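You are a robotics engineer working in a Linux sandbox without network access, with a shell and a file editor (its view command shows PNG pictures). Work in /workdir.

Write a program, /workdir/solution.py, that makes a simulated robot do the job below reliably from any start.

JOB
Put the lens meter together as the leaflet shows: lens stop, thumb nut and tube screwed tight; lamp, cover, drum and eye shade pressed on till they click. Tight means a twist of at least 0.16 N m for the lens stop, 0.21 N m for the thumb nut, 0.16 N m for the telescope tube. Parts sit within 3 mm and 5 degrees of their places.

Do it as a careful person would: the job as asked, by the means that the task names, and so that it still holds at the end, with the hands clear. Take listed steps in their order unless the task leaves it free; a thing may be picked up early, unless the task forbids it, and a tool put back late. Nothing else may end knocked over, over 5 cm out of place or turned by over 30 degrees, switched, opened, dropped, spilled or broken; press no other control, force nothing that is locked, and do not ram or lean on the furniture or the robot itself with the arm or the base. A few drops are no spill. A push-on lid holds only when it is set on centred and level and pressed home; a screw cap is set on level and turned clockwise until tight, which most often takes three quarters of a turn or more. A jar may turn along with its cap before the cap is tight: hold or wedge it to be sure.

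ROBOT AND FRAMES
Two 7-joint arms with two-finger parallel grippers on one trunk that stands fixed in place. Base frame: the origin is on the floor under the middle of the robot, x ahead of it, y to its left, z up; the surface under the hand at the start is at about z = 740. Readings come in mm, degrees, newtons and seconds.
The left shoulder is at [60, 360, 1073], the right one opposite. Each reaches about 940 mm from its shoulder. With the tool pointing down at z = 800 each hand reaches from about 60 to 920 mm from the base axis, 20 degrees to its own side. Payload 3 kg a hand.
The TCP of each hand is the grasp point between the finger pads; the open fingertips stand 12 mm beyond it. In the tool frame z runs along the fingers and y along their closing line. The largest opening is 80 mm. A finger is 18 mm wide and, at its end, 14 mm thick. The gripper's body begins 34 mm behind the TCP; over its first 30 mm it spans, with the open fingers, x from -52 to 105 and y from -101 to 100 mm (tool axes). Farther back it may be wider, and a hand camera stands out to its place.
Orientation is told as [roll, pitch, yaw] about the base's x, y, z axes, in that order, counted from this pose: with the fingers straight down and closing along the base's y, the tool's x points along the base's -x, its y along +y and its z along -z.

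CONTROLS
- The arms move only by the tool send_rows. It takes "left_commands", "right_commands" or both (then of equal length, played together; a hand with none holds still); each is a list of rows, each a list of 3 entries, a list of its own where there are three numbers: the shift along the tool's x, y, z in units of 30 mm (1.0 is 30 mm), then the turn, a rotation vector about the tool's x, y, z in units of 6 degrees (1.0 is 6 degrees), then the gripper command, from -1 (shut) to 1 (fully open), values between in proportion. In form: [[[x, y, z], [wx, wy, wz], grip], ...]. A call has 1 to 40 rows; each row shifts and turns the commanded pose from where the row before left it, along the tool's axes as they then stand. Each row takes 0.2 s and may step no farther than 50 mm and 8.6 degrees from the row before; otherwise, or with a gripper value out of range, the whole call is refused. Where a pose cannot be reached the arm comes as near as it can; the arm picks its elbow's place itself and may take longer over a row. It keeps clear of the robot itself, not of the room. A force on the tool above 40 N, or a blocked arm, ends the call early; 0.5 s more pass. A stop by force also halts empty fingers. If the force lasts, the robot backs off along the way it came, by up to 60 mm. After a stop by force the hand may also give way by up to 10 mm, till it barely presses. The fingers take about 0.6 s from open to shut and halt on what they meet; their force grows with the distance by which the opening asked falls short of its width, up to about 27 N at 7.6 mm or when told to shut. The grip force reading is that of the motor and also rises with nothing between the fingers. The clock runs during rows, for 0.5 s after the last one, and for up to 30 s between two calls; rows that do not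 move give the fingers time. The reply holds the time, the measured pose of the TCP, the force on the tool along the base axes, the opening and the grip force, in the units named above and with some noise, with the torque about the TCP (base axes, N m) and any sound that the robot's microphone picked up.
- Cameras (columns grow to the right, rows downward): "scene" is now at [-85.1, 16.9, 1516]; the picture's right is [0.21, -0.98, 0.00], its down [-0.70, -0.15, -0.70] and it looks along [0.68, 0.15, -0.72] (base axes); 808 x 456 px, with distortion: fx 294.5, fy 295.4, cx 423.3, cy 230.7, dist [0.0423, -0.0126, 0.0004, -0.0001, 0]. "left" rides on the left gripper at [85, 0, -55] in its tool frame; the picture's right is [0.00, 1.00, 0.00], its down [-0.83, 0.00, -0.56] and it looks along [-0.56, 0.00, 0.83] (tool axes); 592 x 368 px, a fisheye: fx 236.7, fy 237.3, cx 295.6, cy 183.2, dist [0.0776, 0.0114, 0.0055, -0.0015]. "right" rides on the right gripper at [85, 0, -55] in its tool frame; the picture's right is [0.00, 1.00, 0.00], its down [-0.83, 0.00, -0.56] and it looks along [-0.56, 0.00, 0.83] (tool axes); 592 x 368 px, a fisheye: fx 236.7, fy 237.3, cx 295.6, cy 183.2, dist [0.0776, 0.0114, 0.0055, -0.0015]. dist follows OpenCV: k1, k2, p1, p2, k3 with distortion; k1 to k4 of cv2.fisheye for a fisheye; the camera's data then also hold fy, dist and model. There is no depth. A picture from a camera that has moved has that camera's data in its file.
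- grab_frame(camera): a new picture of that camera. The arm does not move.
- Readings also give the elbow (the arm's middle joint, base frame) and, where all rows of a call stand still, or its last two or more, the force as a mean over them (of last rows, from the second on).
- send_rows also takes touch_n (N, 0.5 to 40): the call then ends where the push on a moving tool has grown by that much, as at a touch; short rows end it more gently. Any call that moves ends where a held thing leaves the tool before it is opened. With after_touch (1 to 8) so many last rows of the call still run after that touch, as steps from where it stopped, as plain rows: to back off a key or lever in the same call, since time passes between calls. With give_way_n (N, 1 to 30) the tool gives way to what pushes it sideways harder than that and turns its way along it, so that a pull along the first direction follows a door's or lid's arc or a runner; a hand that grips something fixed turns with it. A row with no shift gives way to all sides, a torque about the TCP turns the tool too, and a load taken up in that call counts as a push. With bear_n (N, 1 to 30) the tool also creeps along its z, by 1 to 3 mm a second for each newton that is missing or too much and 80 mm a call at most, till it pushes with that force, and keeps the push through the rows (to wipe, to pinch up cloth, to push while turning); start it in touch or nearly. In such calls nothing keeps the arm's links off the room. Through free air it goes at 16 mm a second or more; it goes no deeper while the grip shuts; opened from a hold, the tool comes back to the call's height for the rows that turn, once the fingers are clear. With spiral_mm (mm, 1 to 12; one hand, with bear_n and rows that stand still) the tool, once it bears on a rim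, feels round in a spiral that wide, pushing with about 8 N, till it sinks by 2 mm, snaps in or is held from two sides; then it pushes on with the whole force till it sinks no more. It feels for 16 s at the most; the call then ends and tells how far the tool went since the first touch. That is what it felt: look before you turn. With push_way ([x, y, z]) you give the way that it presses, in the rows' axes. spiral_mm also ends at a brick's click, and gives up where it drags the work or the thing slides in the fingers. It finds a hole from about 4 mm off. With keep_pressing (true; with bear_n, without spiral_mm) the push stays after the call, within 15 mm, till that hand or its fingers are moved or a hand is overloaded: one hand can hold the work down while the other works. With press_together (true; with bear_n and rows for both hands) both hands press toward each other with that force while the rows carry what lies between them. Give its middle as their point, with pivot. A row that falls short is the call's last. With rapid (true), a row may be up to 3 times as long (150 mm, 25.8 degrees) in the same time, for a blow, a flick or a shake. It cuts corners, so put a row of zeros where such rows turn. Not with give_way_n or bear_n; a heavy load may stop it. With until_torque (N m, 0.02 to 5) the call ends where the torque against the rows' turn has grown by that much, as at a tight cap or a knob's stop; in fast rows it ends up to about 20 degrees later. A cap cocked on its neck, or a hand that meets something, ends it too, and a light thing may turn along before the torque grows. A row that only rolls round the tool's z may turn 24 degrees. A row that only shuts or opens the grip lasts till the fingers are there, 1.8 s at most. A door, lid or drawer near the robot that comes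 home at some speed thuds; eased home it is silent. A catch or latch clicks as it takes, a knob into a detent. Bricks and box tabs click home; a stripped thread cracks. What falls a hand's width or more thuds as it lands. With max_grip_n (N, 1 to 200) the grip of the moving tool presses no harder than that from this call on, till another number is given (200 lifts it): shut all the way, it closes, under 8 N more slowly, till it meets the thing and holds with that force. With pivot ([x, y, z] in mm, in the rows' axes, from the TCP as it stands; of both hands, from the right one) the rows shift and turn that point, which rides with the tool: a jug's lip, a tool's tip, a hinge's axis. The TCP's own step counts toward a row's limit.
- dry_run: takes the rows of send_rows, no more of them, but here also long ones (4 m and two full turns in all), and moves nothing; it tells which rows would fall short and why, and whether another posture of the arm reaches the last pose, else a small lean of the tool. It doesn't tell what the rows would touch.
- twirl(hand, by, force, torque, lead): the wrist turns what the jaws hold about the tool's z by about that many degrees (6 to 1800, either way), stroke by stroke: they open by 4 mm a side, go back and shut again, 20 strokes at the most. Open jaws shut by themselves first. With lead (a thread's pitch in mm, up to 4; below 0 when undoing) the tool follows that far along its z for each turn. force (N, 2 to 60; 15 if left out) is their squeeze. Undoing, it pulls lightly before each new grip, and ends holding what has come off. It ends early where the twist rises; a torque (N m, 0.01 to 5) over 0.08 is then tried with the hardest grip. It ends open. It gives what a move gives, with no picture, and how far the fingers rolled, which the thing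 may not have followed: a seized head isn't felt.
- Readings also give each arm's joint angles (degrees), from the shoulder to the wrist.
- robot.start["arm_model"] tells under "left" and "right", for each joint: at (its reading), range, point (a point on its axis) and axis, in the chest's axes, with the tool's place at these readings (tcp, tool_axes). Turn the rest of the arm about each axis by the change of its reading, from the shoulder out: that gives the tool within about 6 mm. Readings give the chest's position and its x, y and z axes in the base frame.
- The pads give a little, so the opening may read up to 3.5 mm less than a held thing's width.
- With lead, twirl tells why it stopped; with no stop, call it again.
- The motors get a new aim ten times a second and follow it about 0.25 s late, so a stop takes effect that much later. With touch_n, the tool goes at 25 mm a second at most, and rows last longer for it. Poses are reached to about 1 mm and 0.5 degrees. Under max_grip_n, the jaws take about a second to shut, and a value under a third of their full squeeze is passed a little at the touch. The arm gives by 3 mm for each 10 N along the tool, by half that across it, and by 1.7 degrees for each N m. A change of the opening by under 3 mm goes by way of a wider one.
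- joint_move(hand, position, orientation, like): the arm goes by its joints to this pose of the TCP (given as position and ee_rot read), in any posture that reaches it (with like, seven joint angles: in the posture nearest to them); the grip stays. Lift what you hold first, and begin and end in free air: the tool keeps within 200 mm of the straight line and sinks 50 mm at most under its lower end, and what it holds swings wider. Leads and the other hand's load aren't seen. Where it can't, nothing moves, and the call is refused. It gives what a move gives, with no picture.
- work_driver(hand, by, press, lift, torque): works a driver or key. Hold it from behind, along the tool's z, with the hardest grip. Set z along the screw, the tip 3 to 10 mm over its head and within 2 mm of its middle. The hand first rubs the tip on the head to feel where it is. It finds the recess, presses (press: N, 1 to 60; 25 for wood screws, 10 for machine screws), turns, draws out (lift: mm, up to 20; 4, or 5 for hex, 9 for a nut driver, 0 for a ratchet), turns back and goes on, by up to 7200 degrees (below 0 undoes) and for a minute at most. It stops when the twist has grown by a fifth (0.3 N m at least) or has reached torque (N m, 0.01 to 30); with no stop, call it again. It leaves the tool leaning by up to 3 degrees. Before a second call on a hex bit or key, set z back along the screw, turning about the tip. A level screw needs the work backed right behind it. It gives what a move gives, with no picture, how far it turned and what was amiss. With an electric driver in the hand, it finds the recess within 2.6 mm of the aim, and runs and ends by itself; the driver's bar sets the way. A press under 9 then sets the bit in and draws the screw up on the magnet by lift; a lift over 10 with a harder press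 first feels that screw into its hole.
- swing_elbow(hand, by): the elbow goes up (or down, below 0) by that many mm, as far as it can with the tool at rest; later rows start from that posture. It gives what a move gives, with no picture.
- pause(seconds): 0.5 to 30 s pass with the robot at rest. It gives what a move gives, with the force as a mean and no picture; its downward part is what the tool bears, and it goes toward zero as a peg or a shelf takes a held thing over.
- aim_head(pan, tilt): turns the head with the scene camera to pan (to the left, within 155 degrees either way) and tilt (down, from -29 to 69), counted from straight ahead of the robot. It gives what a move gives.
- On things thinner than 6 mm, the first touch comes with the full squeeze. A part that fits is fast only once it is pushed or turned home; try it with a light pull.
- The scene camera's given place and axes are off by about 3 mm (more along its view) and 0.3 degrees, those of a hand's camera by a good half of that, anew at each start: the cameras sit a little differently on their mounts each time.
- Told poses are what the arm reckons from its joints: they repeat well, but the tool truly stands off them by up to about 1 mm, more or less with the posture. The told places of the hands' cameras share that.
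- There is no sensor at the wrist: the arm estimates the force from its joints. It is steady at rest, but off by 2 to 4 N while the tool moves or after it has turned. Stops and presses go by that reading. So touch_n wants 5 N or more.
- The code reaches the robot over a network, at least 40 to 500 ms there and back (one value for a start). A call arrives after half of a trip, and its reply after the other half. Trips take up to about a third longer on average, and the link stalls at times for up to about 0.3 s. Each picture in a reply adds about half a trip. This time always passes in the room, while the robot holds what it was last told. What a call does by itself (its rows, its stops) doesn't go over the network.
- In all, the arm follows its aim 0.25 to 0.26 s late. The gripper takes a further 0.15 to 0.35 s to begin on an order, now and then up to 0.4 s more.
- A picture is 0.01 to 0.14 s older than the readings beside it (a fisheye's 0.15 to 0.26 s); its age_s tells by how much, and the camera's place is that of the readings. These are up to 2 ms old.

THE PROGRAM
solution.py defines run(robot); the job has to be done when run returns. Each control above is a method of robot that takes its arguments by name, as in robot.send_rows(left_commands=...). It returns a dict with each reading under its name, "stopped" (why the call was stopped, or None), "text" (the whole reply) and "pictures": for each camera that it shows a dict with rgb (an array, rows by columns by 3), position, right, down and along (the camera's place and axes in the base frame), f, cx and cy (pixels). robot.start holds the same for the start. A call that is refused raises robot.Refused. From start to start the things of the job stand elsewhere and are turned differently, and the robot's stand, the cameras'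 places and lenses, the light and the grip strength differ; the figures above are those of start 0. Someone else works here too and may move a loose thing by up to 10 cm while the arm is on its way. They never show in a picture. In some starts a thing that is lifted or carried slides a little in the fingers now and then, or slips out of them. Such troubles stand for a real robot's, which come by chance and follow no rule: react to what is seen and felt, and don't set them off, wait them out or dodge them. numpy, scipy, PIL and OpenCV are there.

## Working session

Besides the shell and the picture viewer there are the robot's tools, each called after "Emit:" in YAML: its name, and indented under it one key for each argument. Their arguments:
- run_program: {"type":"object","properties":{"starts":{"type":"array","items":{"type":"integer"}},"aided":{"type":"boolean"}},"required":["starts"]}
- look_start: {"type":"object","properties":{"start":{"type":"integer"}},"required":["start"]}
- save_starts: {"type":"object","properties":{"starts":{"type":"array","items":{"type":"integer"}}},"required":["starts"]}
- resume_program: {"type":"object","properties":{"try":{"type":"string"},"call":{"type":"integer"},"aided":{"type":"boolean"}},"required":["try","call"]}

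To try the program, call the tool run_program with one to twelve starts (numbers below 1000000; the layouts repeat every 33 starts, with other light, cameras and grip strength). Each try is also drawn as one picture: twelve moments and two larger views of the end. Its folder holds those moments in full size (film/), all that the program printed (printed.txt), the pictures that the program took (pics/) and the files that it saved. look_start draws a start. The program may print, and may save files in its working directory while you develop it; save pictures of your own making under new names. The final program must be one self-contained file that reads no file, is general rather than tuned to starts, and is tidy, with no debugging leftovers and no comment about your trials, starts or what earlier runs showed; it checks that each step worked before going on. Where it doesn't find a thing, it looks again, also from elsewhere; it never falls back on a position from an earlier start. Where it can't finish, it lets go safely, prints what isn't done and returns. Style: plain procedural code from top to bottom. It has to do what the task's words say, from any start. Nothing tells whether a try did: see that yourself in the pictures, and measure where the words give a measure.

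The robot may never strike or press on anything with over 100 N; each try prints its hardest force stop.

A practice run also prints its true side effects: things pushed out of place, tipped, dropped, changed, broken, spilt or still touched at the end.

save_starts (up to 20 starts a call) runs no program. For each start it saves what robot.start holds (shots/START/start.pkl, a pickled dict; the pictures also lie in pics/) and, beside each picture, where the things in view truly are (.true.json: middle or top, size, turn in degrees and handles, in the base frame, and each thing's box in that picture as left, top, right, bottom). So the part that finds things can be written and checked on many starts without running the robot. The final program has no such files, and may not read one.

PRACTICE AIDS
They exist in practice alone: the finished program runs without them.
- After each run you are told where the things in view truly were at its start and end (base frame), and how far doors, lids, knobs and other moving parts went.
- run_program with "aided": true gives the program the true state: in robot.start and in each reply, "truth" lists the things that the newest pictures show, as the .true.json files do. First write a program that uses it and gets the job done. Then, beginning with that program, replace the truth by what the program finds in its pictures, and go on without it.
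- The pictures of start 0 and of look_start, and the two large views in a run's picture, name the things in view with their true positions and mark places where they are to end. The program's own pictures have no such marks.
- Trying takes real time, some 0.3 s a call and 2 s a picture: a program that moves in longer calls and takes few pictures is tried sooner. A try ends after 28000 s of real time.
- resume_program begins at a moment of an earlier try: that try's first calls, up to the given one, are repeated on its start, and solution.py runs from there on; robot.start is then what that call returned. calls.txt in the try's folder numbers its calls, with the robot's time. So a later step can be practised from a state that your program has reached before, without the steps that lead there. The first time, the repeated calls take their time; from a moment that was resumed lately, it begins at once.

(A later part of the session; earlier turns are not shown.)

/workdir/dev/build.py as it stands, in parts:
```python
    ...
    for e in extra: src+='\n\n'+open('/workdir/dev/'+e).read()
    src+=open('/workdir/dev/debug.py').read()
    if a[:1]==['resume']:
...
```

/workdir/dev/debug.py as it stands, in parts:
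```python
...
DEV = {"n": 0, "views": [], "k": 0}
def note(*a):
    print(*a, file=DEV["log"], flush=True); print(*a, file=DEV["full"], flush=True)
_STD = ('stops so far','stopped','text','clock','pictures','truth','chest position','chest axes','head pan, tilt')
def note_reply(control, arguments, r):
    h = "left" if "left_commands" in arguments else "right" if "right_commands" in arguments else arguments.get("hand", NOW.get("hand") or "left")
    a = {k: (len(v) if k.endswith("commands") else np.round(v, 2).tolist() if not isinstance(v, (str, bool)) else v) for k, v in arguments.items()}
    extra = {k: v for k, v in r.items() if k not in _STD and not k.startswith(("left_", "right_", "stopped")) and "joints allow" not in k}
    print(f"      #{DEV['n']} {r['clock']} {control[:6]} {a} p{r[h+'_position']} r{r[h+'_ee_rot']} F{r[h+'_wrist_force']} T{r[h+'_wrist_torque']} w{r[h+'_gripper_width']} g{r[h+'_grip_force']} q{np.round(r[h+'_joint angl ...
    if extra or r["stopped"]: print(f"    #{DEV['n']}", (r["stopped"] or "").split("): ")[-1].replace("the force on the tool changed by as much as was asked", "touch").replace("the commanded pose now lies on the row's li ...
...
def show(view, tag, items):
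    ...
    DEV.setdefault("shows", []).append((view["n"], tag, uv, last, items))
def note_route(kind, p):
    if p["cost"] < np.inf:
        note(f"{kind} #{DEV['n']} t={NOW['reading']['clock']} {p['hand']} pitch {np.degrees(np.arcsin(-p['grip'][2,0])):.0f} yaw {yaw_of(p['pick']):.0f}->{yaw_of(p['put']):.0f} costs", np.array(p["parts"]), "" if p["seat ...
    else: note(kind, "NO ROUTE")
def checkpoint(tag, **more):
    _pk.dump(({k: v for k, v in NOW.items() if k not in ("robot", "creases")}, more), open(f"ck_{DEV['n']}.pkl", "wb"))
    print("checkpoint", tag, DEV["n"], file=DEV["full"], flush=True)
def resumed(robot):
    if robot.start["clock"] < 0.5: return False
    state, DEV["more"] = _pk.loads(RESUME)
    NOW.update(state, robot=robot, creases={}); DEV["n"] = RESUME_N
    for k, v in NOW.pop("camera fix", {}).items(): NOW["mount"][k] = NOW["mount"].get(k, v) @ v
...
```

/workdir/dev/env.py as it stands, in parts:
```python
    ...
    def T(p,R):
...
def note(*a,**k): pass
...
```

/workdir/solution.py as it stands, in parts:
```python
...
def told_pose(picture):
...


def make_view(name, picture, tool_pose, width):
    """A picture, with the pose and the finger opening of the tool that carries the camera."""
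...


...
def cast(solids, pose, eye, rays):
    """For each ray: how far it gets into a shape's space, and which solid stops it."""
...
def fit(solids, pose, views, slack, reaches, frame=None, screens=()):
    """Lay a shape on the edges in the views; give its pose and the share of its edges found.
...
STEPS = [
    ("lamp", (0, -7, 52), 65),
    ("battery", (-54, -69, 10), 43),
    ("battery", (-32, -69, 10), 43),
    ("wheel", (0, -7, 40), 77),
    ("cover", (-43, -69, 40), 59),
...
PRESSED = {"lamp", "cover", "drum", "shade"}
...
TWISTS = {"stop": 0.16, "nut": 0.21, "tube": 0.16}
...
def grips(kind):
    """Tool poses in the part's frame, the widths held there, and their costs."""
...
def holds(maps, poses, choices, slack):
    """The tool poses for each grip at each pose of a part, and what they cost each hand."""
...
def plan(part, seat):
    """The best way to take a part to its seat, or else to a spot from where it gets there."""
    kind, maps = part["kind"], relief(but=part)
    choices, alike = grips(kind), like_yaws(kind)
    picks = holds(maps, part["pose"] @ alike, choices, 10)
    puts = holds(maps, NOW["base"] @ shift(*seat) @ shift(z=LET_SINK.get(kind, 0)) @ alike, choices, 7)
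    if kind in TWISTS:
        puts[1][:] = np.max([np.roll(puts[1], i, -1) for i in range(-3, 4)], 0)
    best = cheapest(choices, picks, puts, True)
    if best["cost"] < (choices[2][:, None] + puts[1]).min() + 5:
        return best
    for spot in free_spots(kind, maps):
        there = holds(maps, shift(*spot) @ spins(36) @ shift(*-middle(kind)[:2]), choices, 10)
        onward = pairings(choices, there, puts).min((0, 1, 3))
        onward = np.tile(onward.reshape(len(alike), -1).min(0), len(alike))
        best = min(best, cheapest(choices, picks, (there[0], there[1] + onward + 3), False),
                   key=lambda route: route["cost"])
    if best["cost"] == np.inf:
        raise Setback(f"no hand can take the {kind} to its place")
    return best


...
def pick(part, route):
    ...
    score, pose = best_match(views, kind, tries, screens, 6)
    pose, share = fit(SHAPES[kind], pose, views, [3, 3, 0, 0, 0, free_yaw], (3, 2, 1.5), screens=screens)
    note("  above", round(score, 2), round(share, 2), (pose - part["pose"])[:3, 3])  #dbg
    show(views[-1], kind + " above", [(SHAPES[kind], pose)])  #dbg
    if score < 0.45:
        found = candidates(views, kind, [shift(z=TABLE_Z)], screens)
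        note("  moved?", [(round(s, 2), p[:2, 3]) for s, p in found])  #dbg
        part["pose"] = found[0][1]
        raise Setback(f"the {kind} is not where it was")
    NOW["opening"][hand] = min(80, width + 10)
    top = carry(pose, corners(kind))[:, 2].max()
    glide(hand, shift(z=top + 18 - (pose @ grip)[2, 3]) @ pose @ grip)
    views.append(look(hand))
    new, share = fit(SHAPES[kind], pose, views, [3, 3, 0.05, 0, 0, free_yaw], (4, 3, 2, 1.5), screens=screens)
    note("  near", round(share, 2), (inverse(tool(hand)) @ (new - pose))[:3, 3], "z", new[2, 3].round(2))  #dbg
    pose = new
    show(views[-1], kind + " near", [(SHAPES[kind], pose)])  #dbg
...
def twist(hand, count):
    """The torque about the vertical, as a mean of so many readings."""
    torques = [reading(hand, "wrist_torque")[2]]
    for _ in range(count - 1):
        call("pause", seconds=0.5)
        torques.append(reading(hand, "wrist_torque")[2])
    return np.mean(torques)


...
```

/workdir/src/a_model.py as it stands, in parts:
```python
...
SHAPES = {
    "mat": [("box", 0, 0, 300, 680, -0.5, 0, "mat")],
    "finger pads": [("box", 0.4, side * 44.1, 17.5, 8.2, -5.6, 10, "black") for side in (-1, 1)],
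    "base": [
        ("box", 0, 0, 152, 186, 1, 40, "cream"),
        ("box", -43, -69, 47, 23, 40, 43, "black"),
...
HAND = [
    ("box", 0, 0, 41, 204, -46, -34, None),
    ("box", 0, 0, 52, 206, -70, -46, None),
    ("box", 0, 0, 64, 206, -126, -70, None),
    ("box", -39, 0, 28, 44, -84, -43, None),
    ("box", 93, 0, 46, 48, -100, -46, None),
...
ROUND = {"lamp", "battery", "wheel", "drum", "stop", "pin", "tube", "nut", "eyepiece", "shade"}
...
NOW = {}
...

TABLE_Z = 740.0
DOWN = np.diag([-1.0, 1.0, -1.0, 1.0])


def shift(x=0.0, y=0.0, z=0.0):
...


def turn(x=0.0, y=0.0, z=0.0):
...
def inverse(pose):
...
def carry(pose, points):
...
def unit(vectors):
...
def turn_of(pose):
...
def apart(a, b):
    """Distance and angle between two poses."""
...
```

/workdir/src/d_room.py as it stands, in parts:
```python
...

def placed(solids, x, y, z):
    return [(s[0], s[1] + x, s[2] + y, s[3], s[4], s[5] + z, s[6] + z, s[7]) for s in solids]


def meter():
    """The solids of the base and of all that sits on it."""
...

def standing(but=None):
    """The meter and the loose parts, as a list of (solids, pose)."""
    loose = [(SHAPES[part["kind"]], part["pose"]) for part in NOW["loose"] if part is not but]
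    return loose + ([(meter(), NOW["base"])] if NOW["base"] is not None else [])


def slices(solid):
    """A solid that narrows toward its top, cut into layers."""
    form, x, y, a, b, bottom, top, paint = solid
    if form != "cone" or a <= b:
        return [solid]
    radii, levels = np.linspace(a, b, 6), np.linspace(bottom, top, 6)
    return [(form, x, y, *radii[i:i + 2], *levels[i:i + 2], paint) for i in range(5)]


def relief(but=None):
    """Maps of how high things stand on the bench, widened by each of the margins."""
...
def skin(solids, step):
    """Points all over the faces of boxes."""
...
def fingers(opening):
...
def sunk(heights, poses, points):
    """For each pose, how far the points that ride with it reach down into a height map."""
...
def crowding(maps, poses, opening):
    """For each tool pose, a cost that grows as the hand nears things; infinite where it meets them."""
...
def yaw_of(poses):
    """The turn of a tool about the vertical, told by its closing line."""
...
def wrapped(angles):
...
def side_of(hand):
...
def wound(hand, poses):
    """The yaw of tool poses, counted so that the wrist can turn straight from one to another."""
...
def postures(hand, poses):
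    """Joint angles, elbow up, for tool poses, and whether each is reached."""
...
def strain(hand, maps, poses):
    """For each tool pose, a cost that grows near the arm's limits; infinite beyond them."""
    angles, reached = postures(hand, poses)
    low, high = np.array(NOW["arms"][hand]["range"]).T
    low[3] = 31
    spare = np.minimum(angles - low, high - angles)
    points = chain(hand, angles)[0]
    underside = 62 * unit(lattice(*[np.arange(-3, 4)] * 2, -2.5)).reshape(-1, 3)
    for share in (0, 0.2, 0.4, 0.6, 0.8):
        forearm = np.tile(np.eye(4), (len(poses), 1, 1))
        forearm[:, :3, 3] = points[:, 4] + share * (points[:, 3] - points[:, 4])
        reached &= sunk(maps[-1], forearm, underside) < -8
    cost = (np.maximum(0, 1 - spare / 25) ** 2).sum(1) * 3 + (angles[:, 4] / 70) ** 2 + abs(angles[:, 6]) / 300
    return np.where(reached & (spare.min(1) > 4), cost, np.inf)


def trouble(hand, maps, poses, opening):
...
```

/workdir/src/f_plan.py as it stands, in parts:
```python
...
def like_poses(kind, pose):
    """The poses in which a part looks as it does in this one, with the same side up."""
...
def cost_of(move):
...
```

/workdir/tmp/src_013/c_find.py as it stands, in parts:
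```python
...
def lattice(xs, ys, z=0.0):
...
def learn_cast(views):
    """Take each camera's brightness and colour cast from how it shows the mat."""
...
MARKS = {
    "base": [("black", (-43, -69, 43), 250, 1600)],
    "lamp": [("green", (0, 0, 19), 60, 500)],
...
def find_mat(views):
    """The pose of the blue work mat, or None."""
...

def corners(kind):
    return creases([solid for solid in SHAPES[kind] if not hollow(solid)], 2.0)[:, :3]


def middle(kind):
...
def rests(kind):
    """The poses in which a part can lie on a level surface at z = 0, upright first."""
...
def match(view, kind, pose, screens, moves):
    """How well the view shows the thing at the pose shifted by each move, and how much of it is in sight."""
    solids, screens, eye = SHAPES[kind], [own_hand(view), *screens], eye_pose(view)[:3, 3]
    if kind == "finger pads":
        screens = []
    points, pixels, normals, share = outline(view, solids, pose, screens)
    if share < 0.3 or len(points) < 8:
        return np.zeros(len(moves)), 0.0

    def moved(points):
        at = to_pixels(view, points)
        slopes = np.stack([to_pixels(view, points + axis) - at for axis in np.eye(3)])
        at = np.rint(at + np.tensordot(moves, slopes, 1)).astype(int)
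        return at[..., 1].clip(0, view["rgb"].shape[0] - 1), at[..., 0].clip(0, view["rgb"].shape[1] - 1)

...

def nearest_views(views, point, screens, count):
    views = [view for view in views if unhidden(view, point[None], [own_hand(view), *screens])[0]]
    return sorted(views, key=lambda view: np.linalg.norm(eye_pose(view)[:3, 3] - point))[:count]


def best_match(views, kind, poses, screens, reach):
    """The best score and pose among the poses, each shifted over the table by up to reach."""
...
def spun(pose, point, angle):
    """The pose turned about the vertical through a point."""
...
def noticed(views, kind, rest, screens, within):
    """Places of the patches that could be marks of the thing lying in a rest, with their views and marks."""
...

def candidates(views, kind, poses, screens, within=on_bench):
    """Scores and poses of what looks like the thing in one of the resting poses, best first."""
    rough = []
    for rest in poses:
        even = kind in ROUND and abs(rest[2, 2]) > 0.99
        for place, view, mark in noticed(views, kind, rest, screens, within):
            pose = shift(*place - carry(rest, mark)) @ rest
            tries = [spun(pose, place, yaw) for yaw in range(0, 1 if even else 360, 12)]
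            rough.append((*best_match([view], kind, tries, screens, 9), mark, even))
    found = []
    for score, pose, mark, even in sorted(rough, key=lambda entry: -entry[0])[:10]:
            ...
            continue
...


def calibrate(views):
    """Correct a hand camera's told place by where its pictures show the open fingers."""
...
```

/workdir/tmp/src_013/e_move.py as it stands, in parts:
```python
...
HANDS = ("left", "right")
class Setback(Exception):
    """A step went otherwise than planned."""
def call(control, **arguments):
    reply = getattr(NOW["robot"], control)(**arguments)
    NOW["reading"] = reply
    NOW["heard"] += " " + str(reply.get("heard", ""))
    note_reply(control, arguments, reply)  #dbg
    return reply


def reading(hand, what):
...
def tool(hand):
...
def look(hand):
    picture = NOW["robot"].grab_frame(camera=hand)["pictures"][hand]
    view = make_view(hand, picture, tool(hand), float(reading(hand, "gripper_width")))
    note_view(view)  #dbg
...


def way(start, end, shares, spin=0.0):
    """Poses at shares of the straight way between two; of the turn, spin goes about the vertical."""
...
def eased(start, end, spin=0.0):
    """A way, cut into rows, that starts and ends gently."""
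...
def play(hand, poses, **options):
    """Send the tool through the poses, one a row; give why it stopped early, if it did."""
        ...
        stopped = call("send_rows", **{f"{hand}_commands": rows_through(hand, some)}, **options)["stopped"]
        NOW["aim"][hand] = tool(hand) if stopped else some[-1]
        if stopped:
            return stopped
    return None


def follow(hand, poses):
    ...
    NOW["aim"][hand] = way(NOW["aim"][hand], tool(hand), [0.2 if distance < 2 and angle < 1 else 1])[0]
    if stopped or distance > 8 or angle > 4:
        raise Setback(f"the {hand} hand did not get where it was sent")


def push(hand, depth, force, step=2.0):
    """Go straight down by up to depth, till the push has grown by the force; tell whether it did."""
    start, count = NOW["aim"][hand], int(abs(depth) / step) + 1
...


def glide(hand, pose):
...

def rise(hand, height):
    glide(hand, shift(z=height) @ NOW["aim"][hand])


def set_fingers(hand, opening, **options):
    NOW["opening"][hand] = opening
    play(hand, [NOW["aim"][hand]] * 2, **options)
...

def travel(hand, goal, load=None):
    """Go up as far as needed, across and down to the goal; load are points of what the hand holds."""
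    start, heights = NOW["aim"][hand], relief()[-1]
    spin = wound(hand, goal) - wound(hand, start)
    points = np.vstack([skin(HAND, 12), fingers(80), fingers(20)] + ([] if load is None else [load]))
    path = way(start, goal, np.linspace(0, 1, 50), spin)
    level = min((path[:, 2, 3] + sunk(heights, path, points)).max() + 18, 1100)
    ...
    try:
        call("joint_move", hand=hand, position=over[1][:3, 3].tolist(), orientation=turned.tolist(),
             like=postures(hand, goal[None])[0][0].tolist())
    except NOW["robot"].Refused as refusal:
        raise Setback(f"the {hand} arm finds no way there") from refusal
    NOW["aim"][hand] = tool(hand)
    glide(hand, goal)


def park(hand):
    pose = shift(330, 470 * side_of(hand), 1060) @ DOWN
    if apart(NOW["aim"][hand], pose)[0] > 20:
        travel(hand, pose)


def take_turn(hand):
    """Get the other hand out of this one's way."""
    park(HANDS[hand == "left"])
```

View /workdir/tmp/a.png

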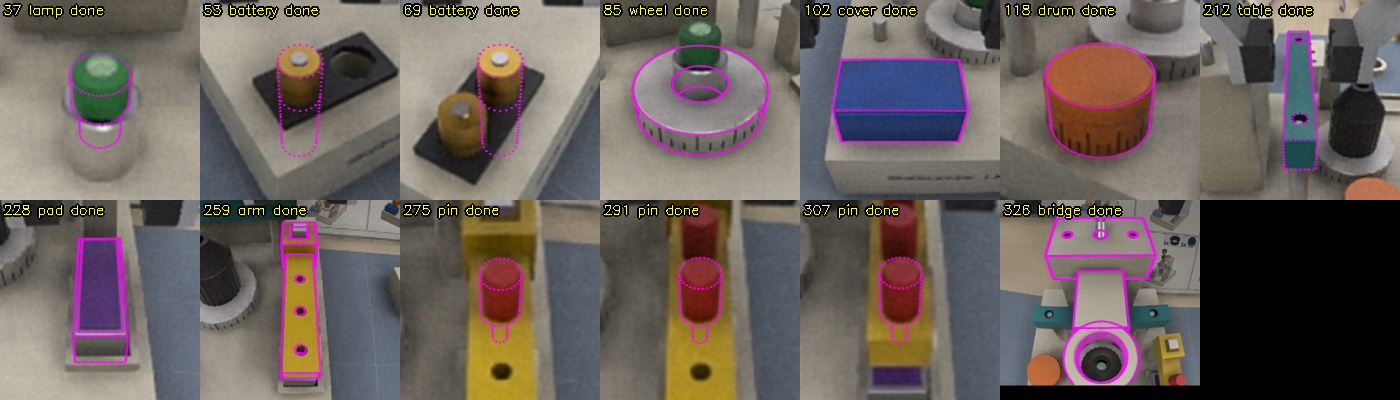

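```bash
cd /workdir
python - <<'E'
import re
def sub(f,a,b,n=1):
    s=open(f).read(); assert s.count(a)>=1,(f,a); open(f,'w').write(s.replace(a,b) if n==0 else s.replace(a,b,n))
f='src/c_find.py'
sub(f,'''"base": [("black", (-43, -69, 43), 250, 1600)],''','''"base": [("black", (-43, -69, 43), 200, 1600), ("blue", (-43, -69, 55), 400, 2900)],''')
sub(f,'''solids, screens, eye = SHAPES[kind], [own''','''solids, screens, eye = solids_of(kind), [own''')
sub(f,'share < 0.3 or len(points) < 8','share < 0.2 or len(points) < 8')
sub(f,'''def corners(kind):''','''def solids_of(kind):
    """A thing's solids; those of the base take in all that sits on it."""
    fitted = NOW["fitted"] if kind == "base" else []
    return SHAPES[kind] + [(s[0], s[1] + x, s[2] + y, s[3], s[4], s[5] + z, s[6] + z, s[7])
                           for part, (x, y, z) in fitted for s in SHAPES[part]]


def corners(kind):''')
s=open(f).read(); a=s.index('def candidates('); b=s.index('def calibrate(')
s=s[:a]+'''def even(kind, pose):
    """Whether a thing in this pose looks the same from all sides."""
    return kind in ROUND and abs(pose[2, 2]) > 0.99


def refined(views, kind, pose, screens, reach=7):
    """The score and the pose of a thing that lies about at the pose."""
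    centre, yaws = carry(pose, middle(kind)), [0] if even(kind, pose) else range(-8, 9, 2)
    near = nearest_views(views, centre, screens, 3) or views[-1:]
    pose = best_match(near, kind, [spun(pose, centre, yaw) for yaw in yaws], screens, reach)[1]
    slack = [3, 3, 0, 0, 0, 0 if even(kind, pose) else 4]
    pose = fit(solids_of(kind), pose, near, slack, (3, 2, 1.5), shift(*centre), screens)[0]
    return best_match(near, kind, [pose], screens, 0.5)[0], pose


def candidates(views, kind, poses, screens, within=on_bench):
    """Scores and poses of what looks like the thing in one of the resting poses."""
    found = []
    for rest in poses:
        rough, kept = [], []
        for place, view, mark in noticed(views, kind, rest, screens, within):
            pose = shift(*place - carry(rest, mark)) @ rest
            tries = [spun(pose, place, yaw) for yaw in range(0, 1 if even(kind, rest) else 360, 12)]
            rough.append(best_match([view], kind, tries, screens, 9))
        for score, pose in sorted(rough, key=lambda entry: -entry[0])[:10]:
            if score > 0.3 and not any(np.all(np.less(apart(pose, other), (5, 15))) for other in kept):
                kept.append(pose)
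        found += [refined(views, kind, pose, screens) for pose in kept]
    return found


'''+s[b:]
open(f,'w').write(s)

f='src/d_room.py'
s=open(f).read(); a=s.index('def placed('); b=s.index('def standing(')
s=s[:a]+s[b:]
s=s.replace('[(meter(), NOW["base"])]','[(solids_of("base"), NOW["base"])]')
s=s.replace('''    """For each tool pose, a cost that grows near the arm's limits; infinite beyond them."""''','''    """For each tool pose, a cost that grows near poses that failed and near the arm's limits; infinite beyond."""''')
s=s.replace('''    return np.where(reached & (spare.min(1) > 4), cost, np.inf)''','''    for failed in NOW["failed"][hand]:
        off = abs(poses - failed)
        cost += 3 * ((off[:, :2, 3].max(1) < 30) & (off[:, :3, :3].max((1, 2)) < 0.35))
    return np.where(reached & np.all(spare > [4, 4, 4, 1, 4, 4, 4], 1), cost, np.inf)''')
open(f,'w').write(s)

f='src/e_move.py'
sub(f,'''    reply = getattr(NOW["robot"], control)(**arguments)
''','''    try:
        reply = getattr(NOW["robot"], control)(**arguments)
    except NOW["robot"].Refused as refusal:
        raise Setback(f"the robot refused a move ({refusal})") from refusal
''')
sub(f,'''        NOW["aim"][hand] = tool(hand) if stopped else some[-1]
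''','''        NOW["aim"][hand] = tool(hand) if stopped else some[-1]
        if NOW["load"] and abs(reading(hand, "gripper_width") - NOW["load"]["width"]) > 4:
            raise Setback(f"the {NOW['load']['kind']} slipped")
''')
sub(f,'''    if stopped or distance > 8 or angle > 4:
''','''    if stopped or distance > 8 or angle > 4:
        NOW["failed"][hand].append(poses[-1])
''')
sub(f,'''    """Go straight down by up to depth, till''','''    """Go straight down (or up, below 0) by up to depth, till''')
sub(f,'''def rise(hand, height):
    glide(hand, shift(z=height) @ NOW["aim"][hand])
''','''def rise(hand, height):
    """Go straight up into free air, and take the pose reached there for the commanded one."""
    play(hand, eased(NOW["aim"][hand], shift(z=height) @ NOW["aim"][hand]))
    if apart(NOW["aim"][hand], tool(hand))[0] > 1.5:
        NOW["aim"][hand] = tool(hand)
''')
sub(f,'''def travel(hand, goal, load=None):
    """Go up as far as needed, across and down to the goal; load are points of what the hand holds."""
    start, heights = NOW["aim"][hand], relief()[-1]
''','''def travel(hand, goal):
    """Go up as far as needed, across and down to the goal."""
    start, heights, load = NOW["aim"][hand], relief()[-1], NOW["load"]
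''')
sub(f,'''    points = np.vstack([skin(HAND, 12), fingers(80), fingers(20)] + ([] if load is None else [load]))
''','''    points = np.vstack([skin(HAND, 12), fingers(80), fingers(20)])
    if load:
        points = np.vstack([points, carry(load["held"], corners(load["kind"]))])
''')
sub(f,'''    try:
        call("joint_move", hand=hand, position=over[1][:3, 3].tolist(), orientation=turned.tolist(),
             like=postures(hand, goal[None])[0][0].tolist())
    except NOW["robot"].Refused as refusal:
        raise Setback(f"the {hand} arm finds no way there") from refusal
''','''    NOW["failed"][hand].append(goal)
    call("joint_move", hand=hand, position=over[1][:3, 3].tolist(), orientation=turned.tolist(),
         like=postures(hand, goal[None])[0][0].tolist())
    NOW["failed"][hand].pop()
''')
sub(f,'''    park(HANDS[hand == "left"])''','''    park(HANDS[hand == "left"])
    NOW["hand"] = hand
    NOW["opening"][hand] = 80''')
E
cat > src/g_survey.py <<'E'
# ---------------------------------------------------------------- looking over the bench

# Spots of the mat, from left to right, over which a hand takes its first and its further pictures.
FIRST_SPOTS = [(-85, 270), (40, 200), (-85, 0), (40, -200), (-85, -290)]
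FURTHER_SPOTS = [(0, 460), (-170, 330), (230, 230), (-170, 0), (170, 0), (120, -230), (-170, -330), (50, -480)]


def wake(robot):
    """Note how the robot stands; give the views that it starts with."""
    start = robot.start
    chest = shift(*start["chest position"])
    chest[:3, :3] = np.array(start["chest axes"]).T
    NOW.update(robot=robot, reading=start, chest=chest, creases={}, cast={}, hand="left", load=None, heard="",
               base=None, loose=[], fitted=[], undone=[], opening={hand: 80 for hand in HANDS},
               failed={hand: [] for hand in HANDS})
    NOW["aim"] = {hand: tool(hand) for hand in HANDS}
    NOW["arms"] = {hand: dict(start["arm_model"][hand], tool=inverse(chest) @ tool(hand)) for hand in HANDS}
    views = [make_view(name, picture, NOW["aim"].get(name, told_pose(picture)), 80)
             for name, picture in start["pictures"].items()]
    NOW["mount"] = {view["name"]: inverse(view["tool"]) @ told_pose(view) for view in views}
    return views


def head_views():
    """Pictures from the head to both sides, with the hands out of the way."""
    views = []
    for hand in HANDS:
        glide(hand, parking(hand))
    for pan in (30, -30, 0):
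        call("aim_head", pan=pan, tilt=45)
        picture = NOW["robot"].grab_frame(camera="scene")["pictures"]["scene"]
        views.append(make_view("scene", picture, told_pose(picture), 80))
    return views


def views_from(stands):
    """A picture from each of the hands and tool poses that can be reached."""
    views = []
    for hand, pose in stands:
        try:
            take_turn(hand)
            travel(hand, pose)
            views.append(look(hand))
        except Setback as setback:
            print(f"Setback: {setback}.")
            note("VIEW SETBACK", setback)  #dbg
            rise(hand, 40)
    return views


def overview():
    poses = [shift(*carry(NOW["mat"], (*spot, 250))) @ DOWN for spot in FIRST_SPOTS]
    lefts = np.clip(sum(pose[1, 3] > 0 for pose in poses), 1, len(poses) - 1)
    lifts = np.maximum(0, sunk(relief()[-1], np.array(poses), fingers(80)) + 30)
    return views_from((HANDS[int(i >= lefts)], shift(z=lifts[i]) @ pose) for i, pose in enumerate(poses))


def viewpoints(point, height, count):
    """Hands and tool poses, at least so high over a point, that show it from different sides."""
    maps, screens = relief(), standing()
    leans, lifts, yaws = np.array(list(itertools.product((0, -20, 20), (0, 50, 110), range(0, 360, 20)))).T
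    poses = np.array([shift(*point) @ turn(z=yaw) @ turn(y=-lean) @ shift(z=height + lift) @ DOWN
                      for lean, lift, yaw in zip(leans, lifts, yaws)])
    rays = unit((poses @ NOW["mount"]["left"])[:, :3, 3] - point)
    hidden = np.any([cast(solids, pose, point, rays)[1] >= 0 for solids, pose in screens], 0)
    costs = np.array([trouble(hand, maps, poses, 80) for hand in HANDS])
    costs += 3 * crowding(maps, shift(z=-15) @ poses, 80) + lifts / 40 + abs(leans) / 20 + 30 * hidden
    stands = []
    while len(stands) < count and costs.min() < (20 if stands else 50):
        hand, best = np.unravel_index(costs.argmin(), costs.shape)
        stands.append((HANDS[hand], poses[best]))
        costs += np.interp(abs(wrapped(yaws - yaws[best])), (0, 40, 100), (30, 6, 0))
        costs[1 - hand] += 4
    return sorted(stands, key=lambda stand: (stand[0], wound(*stand)))


def overlap(kind, pose, other, other_pose):
    """Whether a thing at a pose would stand in another's place."""
    hulls = [cv2.convexHull(np.float32(carry(at, corners(what))[:, :2]))
             for what, at in ((kind, pose), (other, other_pose))]
    return cv2.intersectConvexConvex(*hulls)[0] > 0.4 * min(cv2.contourArea(hull) for hull in hulls)


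def taken(kind, pose):
    """Whether a part cannot lie at the pose, for the meter or for the parts already known."""
    on_deck = carry(pose, corners(kind))[:, 2].min() > TABLE_Z + DECK / 2
    x, y, _ = carry(inverse(NOW["base"]) @ pose, middle(kind))
    under = cast(solids_of("base"), np.eye(4), np.array([x, y, 500]), np.array([[0, 0, -1.0]]))[0][0]
    if not (abs(500 - under - DECK) < 1 if on_deck else under == np.inf):
        return True
    return any(overlap(kind, pose, other["kind"], other["pose"]) for other in NOW["loose"])


def wanted():
    """The kinds of the parts that are neither on the meter nor known to lie anywhere."""
    kinds = [kind for kind, _, _ in STEPS[len(NOW["fitted"]):]]
    for part in NOW["loose"]:
        kinds.remove(part["kind"])
    return kinds


def sightings(views, fallen, within=on_bench):
    """Score, kind and pose of what looks like a wanted part, upright or else fallen, best first."""
    found = []
    for kind in sorted(set(wanted())):
        poses = [shift(z=TABLE_Z) @ rest for rest in rests(kind)[:None if fallen else 1]]
        found += [(score, kind, pose) for score, pose in candidates(views, kind, poses, standing(), within)]
    return sorted(found, key=lambda entry: -entry[0])


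def adopt(found, least):
    for score, kind, pose in found:
        if score > least and kind in wanted() and not taken(kind, pose):
            NOW["loose"].append({"kind": kind, "pose": pose})
            note_part("found", score, kind, pose)  #dbg


def inspect(point):
    """Look closely for wanted parts around a point."""
    note("  inspect", point)  #dbg
    views = views_from(viewpoints(point, 100, 3))
    found = sightings(views, True, lambda place: np.linalg.norm((place - point)[:2]) < 70)
    [note_part("     maybe", *f) for f in found[:5]]  #dbg
    adopt(found, 0.45)


def search(views, leads):
    """Look closely wherever the views hint at a wanted part, and at further leads of kind and pose."""
    visited = []
    found = sightings(views, True)
    [note_part("     lead", *f) for f in found[:5]]  #dbg
    for kind, pose in [entry[1:] for entry in found if entry[0] > 0.33] + leads:
        point = carry(pose, middle(kind))
        if kind in wanted() and not taken(kind, pose) and all(np.linalg.norm(point - old) > 45 for old in visited):
            visited.append(point)
            inspect(point)
        if len(visited) > 5:
            return


def find_base(views):
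    found = [] if NOW["base"] is None else [refined(views, "base", NOW["base"], [])]
    if not found or found[0][0] < 0.5:
        found += candidates(views, "base", [shift(z=TABLE_Z)], [])
    score, pose = max(found, key=lambda entry: entry[0], default=(0, None))
    if score < 0.35:
        raise Setback("the meter's base is not in sight")
    NOW["base"] = pose
    note_part("found", score, "base", pose)  #dbg


def take_stock(views):
    """Check where the base and the loose parts are, and search for those that are missing."""
    find_base(views)
    gone = []
    for part in list(NOW["loose"]):
        score, pose = refined(views, part["kind"], part["pose"], standing(but=part), 3)
        if score < 0.45 or apart(pose, part["pose"])[0] > 5:
            note_part("  gone", score, part["kind"], pose)  #dbg
            gone.append((part["kind"], part["pose"]))
            forget(part)
    search(views, gone)
    if wanted():
        points = carry(NOW["mat"], [(*spot, 20) for spot in FURTHER_SPOTS])
        search(views_from(sorted([stand for point in points for stand in viewpoints(point, 200, 1)],
                                 key=lambda stand: stand[0])), [])
    note("missing", wanted())  #dbg


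def survey(views):
    """Find the mat, the base and the parts that stand ready."""
    NOW["mat"] = find_mat(views)
    if NOW["mat"] is None:
        NOW["mat"] = find_mat(head_views())
    if NOW["mat"] is None:
        raise Setback("the work mat is not in sight")
    views = overview()
    if {view["name"] for view in views} != set(HANDS):
        raise Setback("the hands do not get over the mat")
    learn_cast(views)
    for hand in HANDS:
        calibrate([view for view in views if view["name"] == hand])
    NOW["mat"] = fit(SHAPES["mat"], NOW["mat"], views, [20, 20, 0, 0, 0, 3], (8, 5, 3, 2))[0]
    find_base(views)
    adopt(sightings(views, False), 0.5)
    if wanted():
        take_stock(views)
E
python - <<'E'
def sub(f,a,b):
    s=open(f).read(); assert s.count(a)==1,(f,a); open(f,'w').write(s.replace(a,b))
sub('/workdir/src/a_model.py','TABLE_Z = 740.0\n','TABLE_Z = 740.0\nDECK = 40.0\n')
sub('/workdir/src/d_room.py','def slices(','''def forget(part):
    NOW["loose"] = [other for other in NOW["loose"] if other is not part]


def slices(''')
sub('/workdir/src/e_move.py','''def park(hand):
    pose = shift(330, 470 * side_of(hand), 1060) @ DOWN
    if apart(NOW["aim"][hand], pose)[0] > 20:
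        travel(hand, pose)
''','''def parking(hand):
    return shift(330, 470 * side_of(hand), 1060) @ DOWN


def park(hand):
    if apart(NOW["aim"][hand], parking(hand))[0] > 20:
        travel(hand, parking(hand))
''')
E
cat > src/h_job.py <<'E'
# ---------------------------------------------------------------- picking up and laying down


def pick(part, move):
    """Find a part exactly, from above and from close by, and take hold of it."""
    hand, kind, width = move["hand"], part["kind"], move["width"]
    screens = standing(but=part)
    take_turn(hand)
    travel(hand, shift(z=100) @ move["from"] @ move["onset"])
    forget(part)
    views = [look(hand)]
    score, pose = refined(views, kind, move["from"], screens)
    note("  above", round(score, 2), (pose - move["from"])[:2, 3])  #dbg
    show(views[-1], kind + " above", [(SHAPES[kind], pose)])  #dbg
    if presence(views[-1], kind, pose, screens) < 0.42:
        raise Setback(f"the {kind} is not where it was")
    NOW["opening"][hand] = min(80, width + 9)
    clear = carry(pose, corners(kind))[:, 2].max() + 18 - (pose @ move["onset"])[2, 3]
    glide(hand, shift(z=clear) @ pose @ move["onset"])
    views.append(look(hand))
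    slack = [3, 3, 0.05, 0, 0, 0 if even(kind, pose) else 5]
    old = pose  #dbg
    pose = fit(SHAPES[kind], pose, views, slack, (4, 3, 2, 1.5), screens=screens)[0]
    note("  near", round(presence(views[-1], kind, pose, screens), 2), (pose - old)[:3, 3])  #dbg
    show(views[-1], kind + " near", [(SHAPES[kind], pose)])  #dbg
    if presence(views[-1], kind, pose, screens) < 0.35:
        raise Setback(f"the {kind} is not where it was")
    glide(hand, shift(z=clear - 2) @ pose @ move["onset"])
    if push(hand, clear - 2, 9, 4) and tool(hand)[2, 3] > (pose @ move["onset"])[2, 3] + 2:
        NOW["failed"][hand].append(tool(hand))
        raise Setback(f"the hand met something on its way to the {kind}")
    set_fingers(hand, 0, max_grip_n=200)
    off, felt = inverse(tool(hand)) @ pose @ move["onset"], float(reading(hand, "gripper_width"))
    note("  width", felt, "off", off[:3, 3], turn_of(off))  #dbg
    if not -5.5 < felt - width < 2:
        NOW["failed"][hand].append(tool(hand))
        set_fingers(hand, max(felt, width) + 8)
        raise Setback(f"the fingers did not shut on the {kind} as meant")
    held = shift(off[0, 3], 0, off[2, 3]) @ turn(y=turn_of(off)[1]) @ inverse(move["grip"])
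    NOW["load"] = {"kind": kind, "width": felt, "held": held, "origin": tool(hand)}
    show(look(hand), kind + " held", [(SHAPES[kind], tool(hand) @ held)])  #dbg


def let_go(hand):
    NOW["load"] = None
    set_fingers(hand, reading(hand, "gripper_width") + 8)


def lay_down(hand, pose):
    """Lower what the hand holds onto the bench, with the tool at the pose, and leave it there."""
    travel(hand, shift(z=12) @ pose)
    push(hand, 12.3, 6)
    let_go(hand)
    rise(hand, 50)


# ---------------------------------------------------------------- putting in place


def check_hold(view):
    """See how the part sits in the fingers."""
    load, at = NOW["load"], view["tool"]
    kind, expected = load["kind"], at @ load["held"]
    ray = unit(carry(load["held"], middle(kind)) - NOW["mount"][view["name"]][:3, 3])
    frame = at @ turn(y=np.degrees(np.arctan2(ray[0], ray[2])))
    slack = [2, 0.3, 0.05, 0, 0 if kind in ROUND else 0.5, 0]
    pose, share = fit(SHAPES[kind], expected, [view], slack, (5, 3, 2, 1.5, 1.5), frame)
    wide, ws = fit(SHAPES[kind], expected, [view], [4, 0.3, 2, 0, 6, 0], (9, 6, 4, 3, 2, 1.5, 1.5), frame)  #dbg
    change, wide = inverse(at) @ pose @ inverse(load["held"]), inverse(at) @ wide @ inverse(load["held"])  #dbg
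    note("  in hand", round(share, 2), round(presence(view, kind, pose, []), 2), change[:3, 3], turn_of(change)[1].round(1), "wide", round(ws, 2), wide[:3, 3], turn_of(wide)[1].round(1), view["width"])  #dbg
    show(view, kind + " hold", [(SHAPES[kind], expected)])  #dbg
    if np.any(np.greater(apart(pose, expected), (2, 2))) or presence(view, kind, pose, []) < 0.3:
        raise Setback(f"the {kind} slid in the fingers")
    load["held"] = inverse(at) @ pose


def sight_base(view, screens, point):
    """Correct the base's pose by a close view, most exactly at a point of it."""
    frame, start = NOW["base"] @ shift(*point), NOW["base"]
    for reach in (0, 12, 30):
        if reach:
            start = refined([view], "base", NOW["base"], screens, reach)[1]
        start = shift(z=TABLE_Z - start[2, 3]) @ start
        pose, share = fit(solids_of("base"), start, [view], [3, 3, 1, 0.1, 0.1, 2], (6, 4, 3, 2, 1.5), frame, screens)
        change = inverse(frame) @ pose @ inverse(NOW["base"]) @ frame  #dbg
        note("  base", round(share, 2), change[:3, 3], turn_of(change))  #dbg
        show(view, "base", [*screens, (solids_of("base"), pose)])  #dbg
        if share > 0.5 - reach / 400:
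            NOW["base"] = shift(*carry(pose, point)) @ turn(z=yaw_of(pose)) @ shift(*np.negative(point))
            return
    raise Setback("the base is not where it was")


def clicked():
    return NOW["heard"].rfind("snap") > NOW["heard"].rfind("pop")


def insert(hand, kind, goal):
    """Push the held part down till the tool is at the goal, feeling for the way; tell whether it is home."""
    down = (goal[:3, :3].T @ [0, 0, -1]).tolist()
    level = goal[2, 3] + (0 if kind == "tube" else 2.4)
    NOW["heard"] = ""
    push(hand, tool(hand)[2, 3] - goal[2, 3] + (0 if kind == "wheel" else 4), 7)
    note("  down", (tool(hand) - goal)[:3, 3])  #dbg
    for attempt in range(3):
        if kind in PRESSED and not clicked() and tool(hand)[2, 3] < level + 3:
            push(hand, 10, 16, 1.2)
            note("  press", (tool(hand) - goal)[:3, 3])  #dbg
        if tool(hand)[2, 3] > level and not clicked() and attempt < 2:
            play(hand, [NOW["aim"][hand]] * 5, bear_n=8, spiral_mm=3, push_way=down)
            note("  spiral", (tool(hand) - goal)[:3, 3])  #dbg
            level = goal[2, 3] + 2.4
    return clicked() if kind in PRESSED else tool(hand)[2, 3] <= level


def put(move, seat, entry):
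    """Carry the held part over its seat, set it in and let go."""
    hand, load = move["hand"], NOW["load"]
    kind, seated = load["kind"], inverse(NOW["base"]) @ move["to"]
    clear = entry - seated[2, 3]
    travel(hand, shift(z=clear + 12) @ move["to"] @ inverse(load["held"]))
    for _ in range(2):
        view = look(hand)
        check_hold(view)
        sight_base(view, [(SHAPES[kind], view["tool"] @ load["held"])], (*seat[:2], entry))
        goal = NOW["base"] @ seated @ inverse(load["held"])
        glide(hand, shift(z=clear + 2.5) @ goal)
        if insert(hand, kind, goal) or (tool(hand)[2, 3] < goal[2, 3] + 2 and is_fast(hand)):
            let_go(hand)
            rise(hand, 40)
            return
        rise(hand, goal[2, 3] + clear + 12 - tool(hand)[2, 3])
        glide(hand, shift(z=clear + 12) @ goal)
    NOW["failed"][hand].append(goal)
    raise Setback(f"the {kind} did not go home")


def is_fast(hand):
    """Try with a light pull whether what the hand holds is fast on the meter."""
    level = tool(hand)[2, 3]
    push(hand, -1.5, 30)
    return push(hand, -5, 6, 0.4) and tool(hand)[2, 3] < level + 3


# ---------------------------------------------------------------- screwing tight


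def stroke_room(kind, seat):
    """The hand that best turns a part on its seat: its pose there in mid stroke, half the stroke, its opening."""
    pose = NOW["base"] @ shift(*seat)
    choices = grips(kind, pose, pose)
    costs = holds(relief(), like_poses(kind, pose)[None], choices["grip"], choices["width"] + 8)[:, :, 0]
    counts = np.arange(2, 18)
    costs = np.array([np.max([np.roll(costs, -i, 2) for i in range(count + 1)], 0) + 30 / count for count in counts])
    costs += 2 * choices["cost"][:, None]
    costs[:, int(NOW["hand"] == "left")] += 2
    if costs.min() == np.inf:
        raise Setback(f"there is no room to turn the {kind}")
    count, hand, grip, first = np.unravel_index(costs.argmin(), costs.shape)
    half = 5 * counts[count]
    note("  strokes", HANDS[hand], half, "lean", np.degrees(np.arcsin(choices["grip"][grip][2, 0])).round(), "cost", costs.min().round(1))  #dbg
    return HANDS[hand], turn(z=10 * first + half) @ choices["grip"][grip], half, choices["width"][grip] + 8


def swing(hand, grip, axis, yaw, height, step):
    """Turn the tool about a vertical axis, in steps, to a yaw and a height counted from a grip."""
    start = wrapped(yaw_of(NOW["aim"][hand]) - yaw_of(grip)), NOW["aim"][hand][2, 3] - grip[2, 3]
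    stages = np.linspace(start, (yaw, height), int(abs(yaw - start[0]) / step) + 2)[1:]
    poses = [shift(z=z) @ spun(grip, axis, angle) for angle, z in stages]
    play(hand, poses + poses[-1:], rapid=True)


def twist(hand, count):
    """The torque about the vertical, as a mean of so many readings."""
    torques = [reading(hand, "wrist_torque")[2]]
    for _ in range(count - 1):
        call("pause", seconds=0.5)
        torques.append(reading(hand, "wrist_torque")[2])
    return np.mean(torques)


def tighten(hand, grip, axis, half, height, opening, need):
    """Turn on in small steps with the hardest grip; give the twist that the part stands up to."""
    yaws = np.arange(min(half, 18), -min(half, 18) - 1, -3)
    swing(hand, grip, axis, yaws[0], height, 20)
    slack = twist(hand, 3)
    set_fingers(hand, 0, max_grip_n=200)
    twists, widths = [], []
    for yaw in yaws[1:]:
        swing(hand, grip, axis, yaw, height, 20)
        twists.append(twist(hand, 1) - slack)
        widths.append(reading(hand, "gripper_width"))
        if twists[-1] > need + 0.17 or (twists[-1] > need and widths[-1] > min(widths) + 0.15):
            break
    wound_up = twist(hand, 3)
    set_fingers(hand, opening)
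    felt = wound_up - twist(hand, 3)
    note("  tighten", round(felt, 2), np.array(twists), np.array(widths))  #dbg
    return felt, max(twists)


def screw(kind, seat):
    """Run a part down its thread with a light grip, and tighten it; tell whether it is tight."""
    hand, grip, half, opening = stroke_room(kind, seat)
    take_turn(hand)
    travel(hand, NOW["base"] @ shift(*seat) @ shift(z=45) @ grip)
    sight_base(look(hand), [(SHAPES[kind], NOW["base"] @ shift(*seat) @ shift(z=LET_GO[kind]))], seat)
    grip, axis = NOW["base"] @ shift(*seat) @ grip, carry(NOW["base"], seat)
    need, height, left, peaks = TWISTS[kind], LET_GO[kind], 360 * TURNS[kind] + 30, 0
    NOW["opening"][hand] = opening
    glide(hand, shift(z=40) @ grip)
    glide(hand, shift(z=height) @ grip)
    for _ in range(8):
        while left > 0:
            stroke = min(left, 2 * half)
            swing(hand, grip, axis, stroke / 2, height, 20)
            set_fingers(hand, 0, max_grip_n=10)
            left, height = left - stroke, max(0, height - LEAD * stroke / 360)
            swing(hand, grip, axis, -stroke / 2, height - 0.6, 15)
            w = reading(hand, "gripper_width")  #dbg
            t = twist(hand, 1)  #dbg
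            set_fingers(hand, opening, max_grip_n=200)
            note("   stroke", left, w, round(t - twist(hand, 1), 2), quiet=True)  #dbg
        felt, peak = tighten(hand, grip, axis, half, height, opening, need)
        peaks += peak > need and felt > need / 2
        if felt > need + 0.03 or peaks > 1:
            rise(hand, 45)
            return True
        left = 0 if peak > need else 240
    rise(hand, 45)
    return False


# ---------------------------------------------------------------- the job


def on_seat(kind, pose):
    """Whether the hand that has just let go of a part sees it at this pose on the meter."""
    view, screens = look(NOW["hand"]), [(solids_of("base"), NOW["base"])]
    heights = np.arange(-3, 12.1, 0.5)
    moves = np.array(list(itertools.product((-0.7, 0, 0.7), (-0.7, 0, 0.7), heights)))
    scores, share = match(view, kind, NOW["base"] @ pose, screens, moves)
    note("  seated", round(scores.max(), 2), round(scores[moves[:, 2] < 3].max(), 2), round(share, 2), moves[scores.argmax()])  #dbg
    show(view, kind + " done", [*screens, (SHAPES[kind], NOW["base"] @ pose)])  #dbg
    return not share or scores[moves[:, 2] < 3].max() > max(0.3, scores.max() - 0.1)


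def next_move(kind, seat):
    """The part of a kind that is easiest to bring to the seat, and its move."""
    options = [(part, plan(part, seat)) for part in NOW["loose"] if part["kind"] == kind]
    if not options:
        raise Setback(f"no {kind} is in sight")
    options = [option for option in options if option[1]]
    if not options:
        raise Setback(f"no hand can take the {kind} to its place")
    return min(options, key=lambda option: cost_of(option[1]))


def fit_part(kind, seat, entry):
    for _ in range(5):
        part, move = next_move(kind, seat)
        note_route(kind, move)  #dbg
        pick(part, move)
        if move["seats"]:
            break
        lay_down(move["hand"], move["to"] @ inverse(NOW["load"]["held"]))
        NOW["loose"].append({"kind": kind, "pose": move["to"]})
    else:
        raise Setback(f"no grip was found that takes the {kind} to its place")
    seated = shift(z=-LET_GO.get(kind, 0)) @ inverse(NOW["base"]) @ move["to"]
    put(move, seat, entry)
    if kind in TWISTS and not screw(kind, seat):
        NOW["undone"].append(f"the {kind} is not felt to be tight")
    if not on_seat(kind, seated):
        NOW["undone"].append(f"the {kind} is not seen on its seat")
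    NOW["fitted"].append((kind, seat))


def recover():
    """Lay back what the hand still holds, and get it clear."""
    hand, load = NOW["hand"], NOW["load"]
    width = float(reading(hand, "gripper_width"))
    if load and width > 2:
        load["width"] = width
        try:
            lay_down(hand, load["origin"])
        except Setback:
            push(hand, tool(hand)[2, 3] - TABLE_Z - 14, 7, 4)
            let_go(hand)
    else:
        NOW["load"], NOW["opening"][hand] = None, width
    rise(hand, 50)


def assemble():
    for kind, seat, entry in STEPS[len(NOW["fitted"]):]:
        checkpoint(kind)  #dbg
        for attempt in range(7):
            try:
                if attempt:
                    checkpoint("stock")  #dbg
                    take_stock(overview())
                fit_part(kind, seat, entry)
                break
            except Setback as setback:
                print(f"Setback: {setback}.")
                note("SETBACK", DEV["n"], setback)  #dbg
                recover()
        else:
            raise Setback(f"the {kind} could not be fitted")


def run(robot):
    try:
        if not resumed(robot):  #dbg
            survey(wake(robot))
        assemble()
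        for hand in HANDS:
            park(hand)
    except Setback as setback:
        print(f"Stopped: {setback}.")
    missing = [f"the {kind} is not fitted" for kind, _, _ in STEPS[len(NOW["fitted"]):]]
    print("Not done: " + "; ".join(NOW["undone"] + missing) + "." if NOW["undone"] + missing else "All done.")
    note("RESULT", NOW["undone"], len(missing))  #dbg
    final_look()  #dbg
E
python - <<'E'
def sub(f,a,b):
    s=open(f).read(); assert s.count(a)==1,(f,a); open(f,'w').write(s.replace(a,b))
sub('/workdir/src/c_find.py','def nearest_views(','''def presence(view, kind, pose, screens):
    """How well the view shows the thing at the pose; 1 if too little of that place is in sight to tell."""
    scores, share = match(view, kind, pose, screens, lattice(*[(-0.6, 0, 0.6)] * 2).reshape(-1, 3))
    return scores.max() if share else 1.0


def nearest_views(''')
f='/workdir/dev/debug.py'
s=open(f).read(); a=s.index('def note_route'); b=s.index('def checkpoint')
s=s[:a]+'''def note_route(kind, p):
    A, B = p["from"] @ p["onset"], p["to"] @ p["grip"]
    pitch = lambda T: np.degrees(np.arctan2(-T[2, 0], -T[2, 2]))
    note(f"{kind} #{DEV['n']} t={NOW['reading']['clock']} {p['hand']} pitch {pitch(A):.0f}->{pitch(B):.0f} yaw {yaw_of(A):.0f}->{yaw_of(B):.0f} w{p['width']} cost {cost_of(p):.1f}", "" if np.allclose(p["grip"], p["onset"]) else "SLANT %s" % turn_of(p["onset"] @ inverse(p["grip"])).round(), "" if p["seats"] else "VIA %s" % p["to"][:2, 3])
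def note_part(tag, score, kind, pose): note(tag, kind, round(score, 2), carry(pose, middle(kind)).round(), "" if pose[2, 2] > 0.99 else "up %s" % pose[2, :3])
def final_look():
    try:
        views = views_from(viewpoints(carry(NOW["base"], (0, -20, 120)), 170, 2))
        for hand in HANDS: park(hand)
    except Exception: note(_tb.format_exc())
'''+s[b:]
s=s.replace('''def note(*a):
    print(*a, file=DEV["log"], flush=True); print''','''def note(*a, quiet=False):
    quiet or print(*a, file=DEV["log"], flush=True); print''')
open(f,'w').write(s)
E
grep -n "meter()" src/* dev/env.py; python dev/build.py; python -m pyflakes solution.py 2>/dev/null | head
```

```text
1806 lines
```

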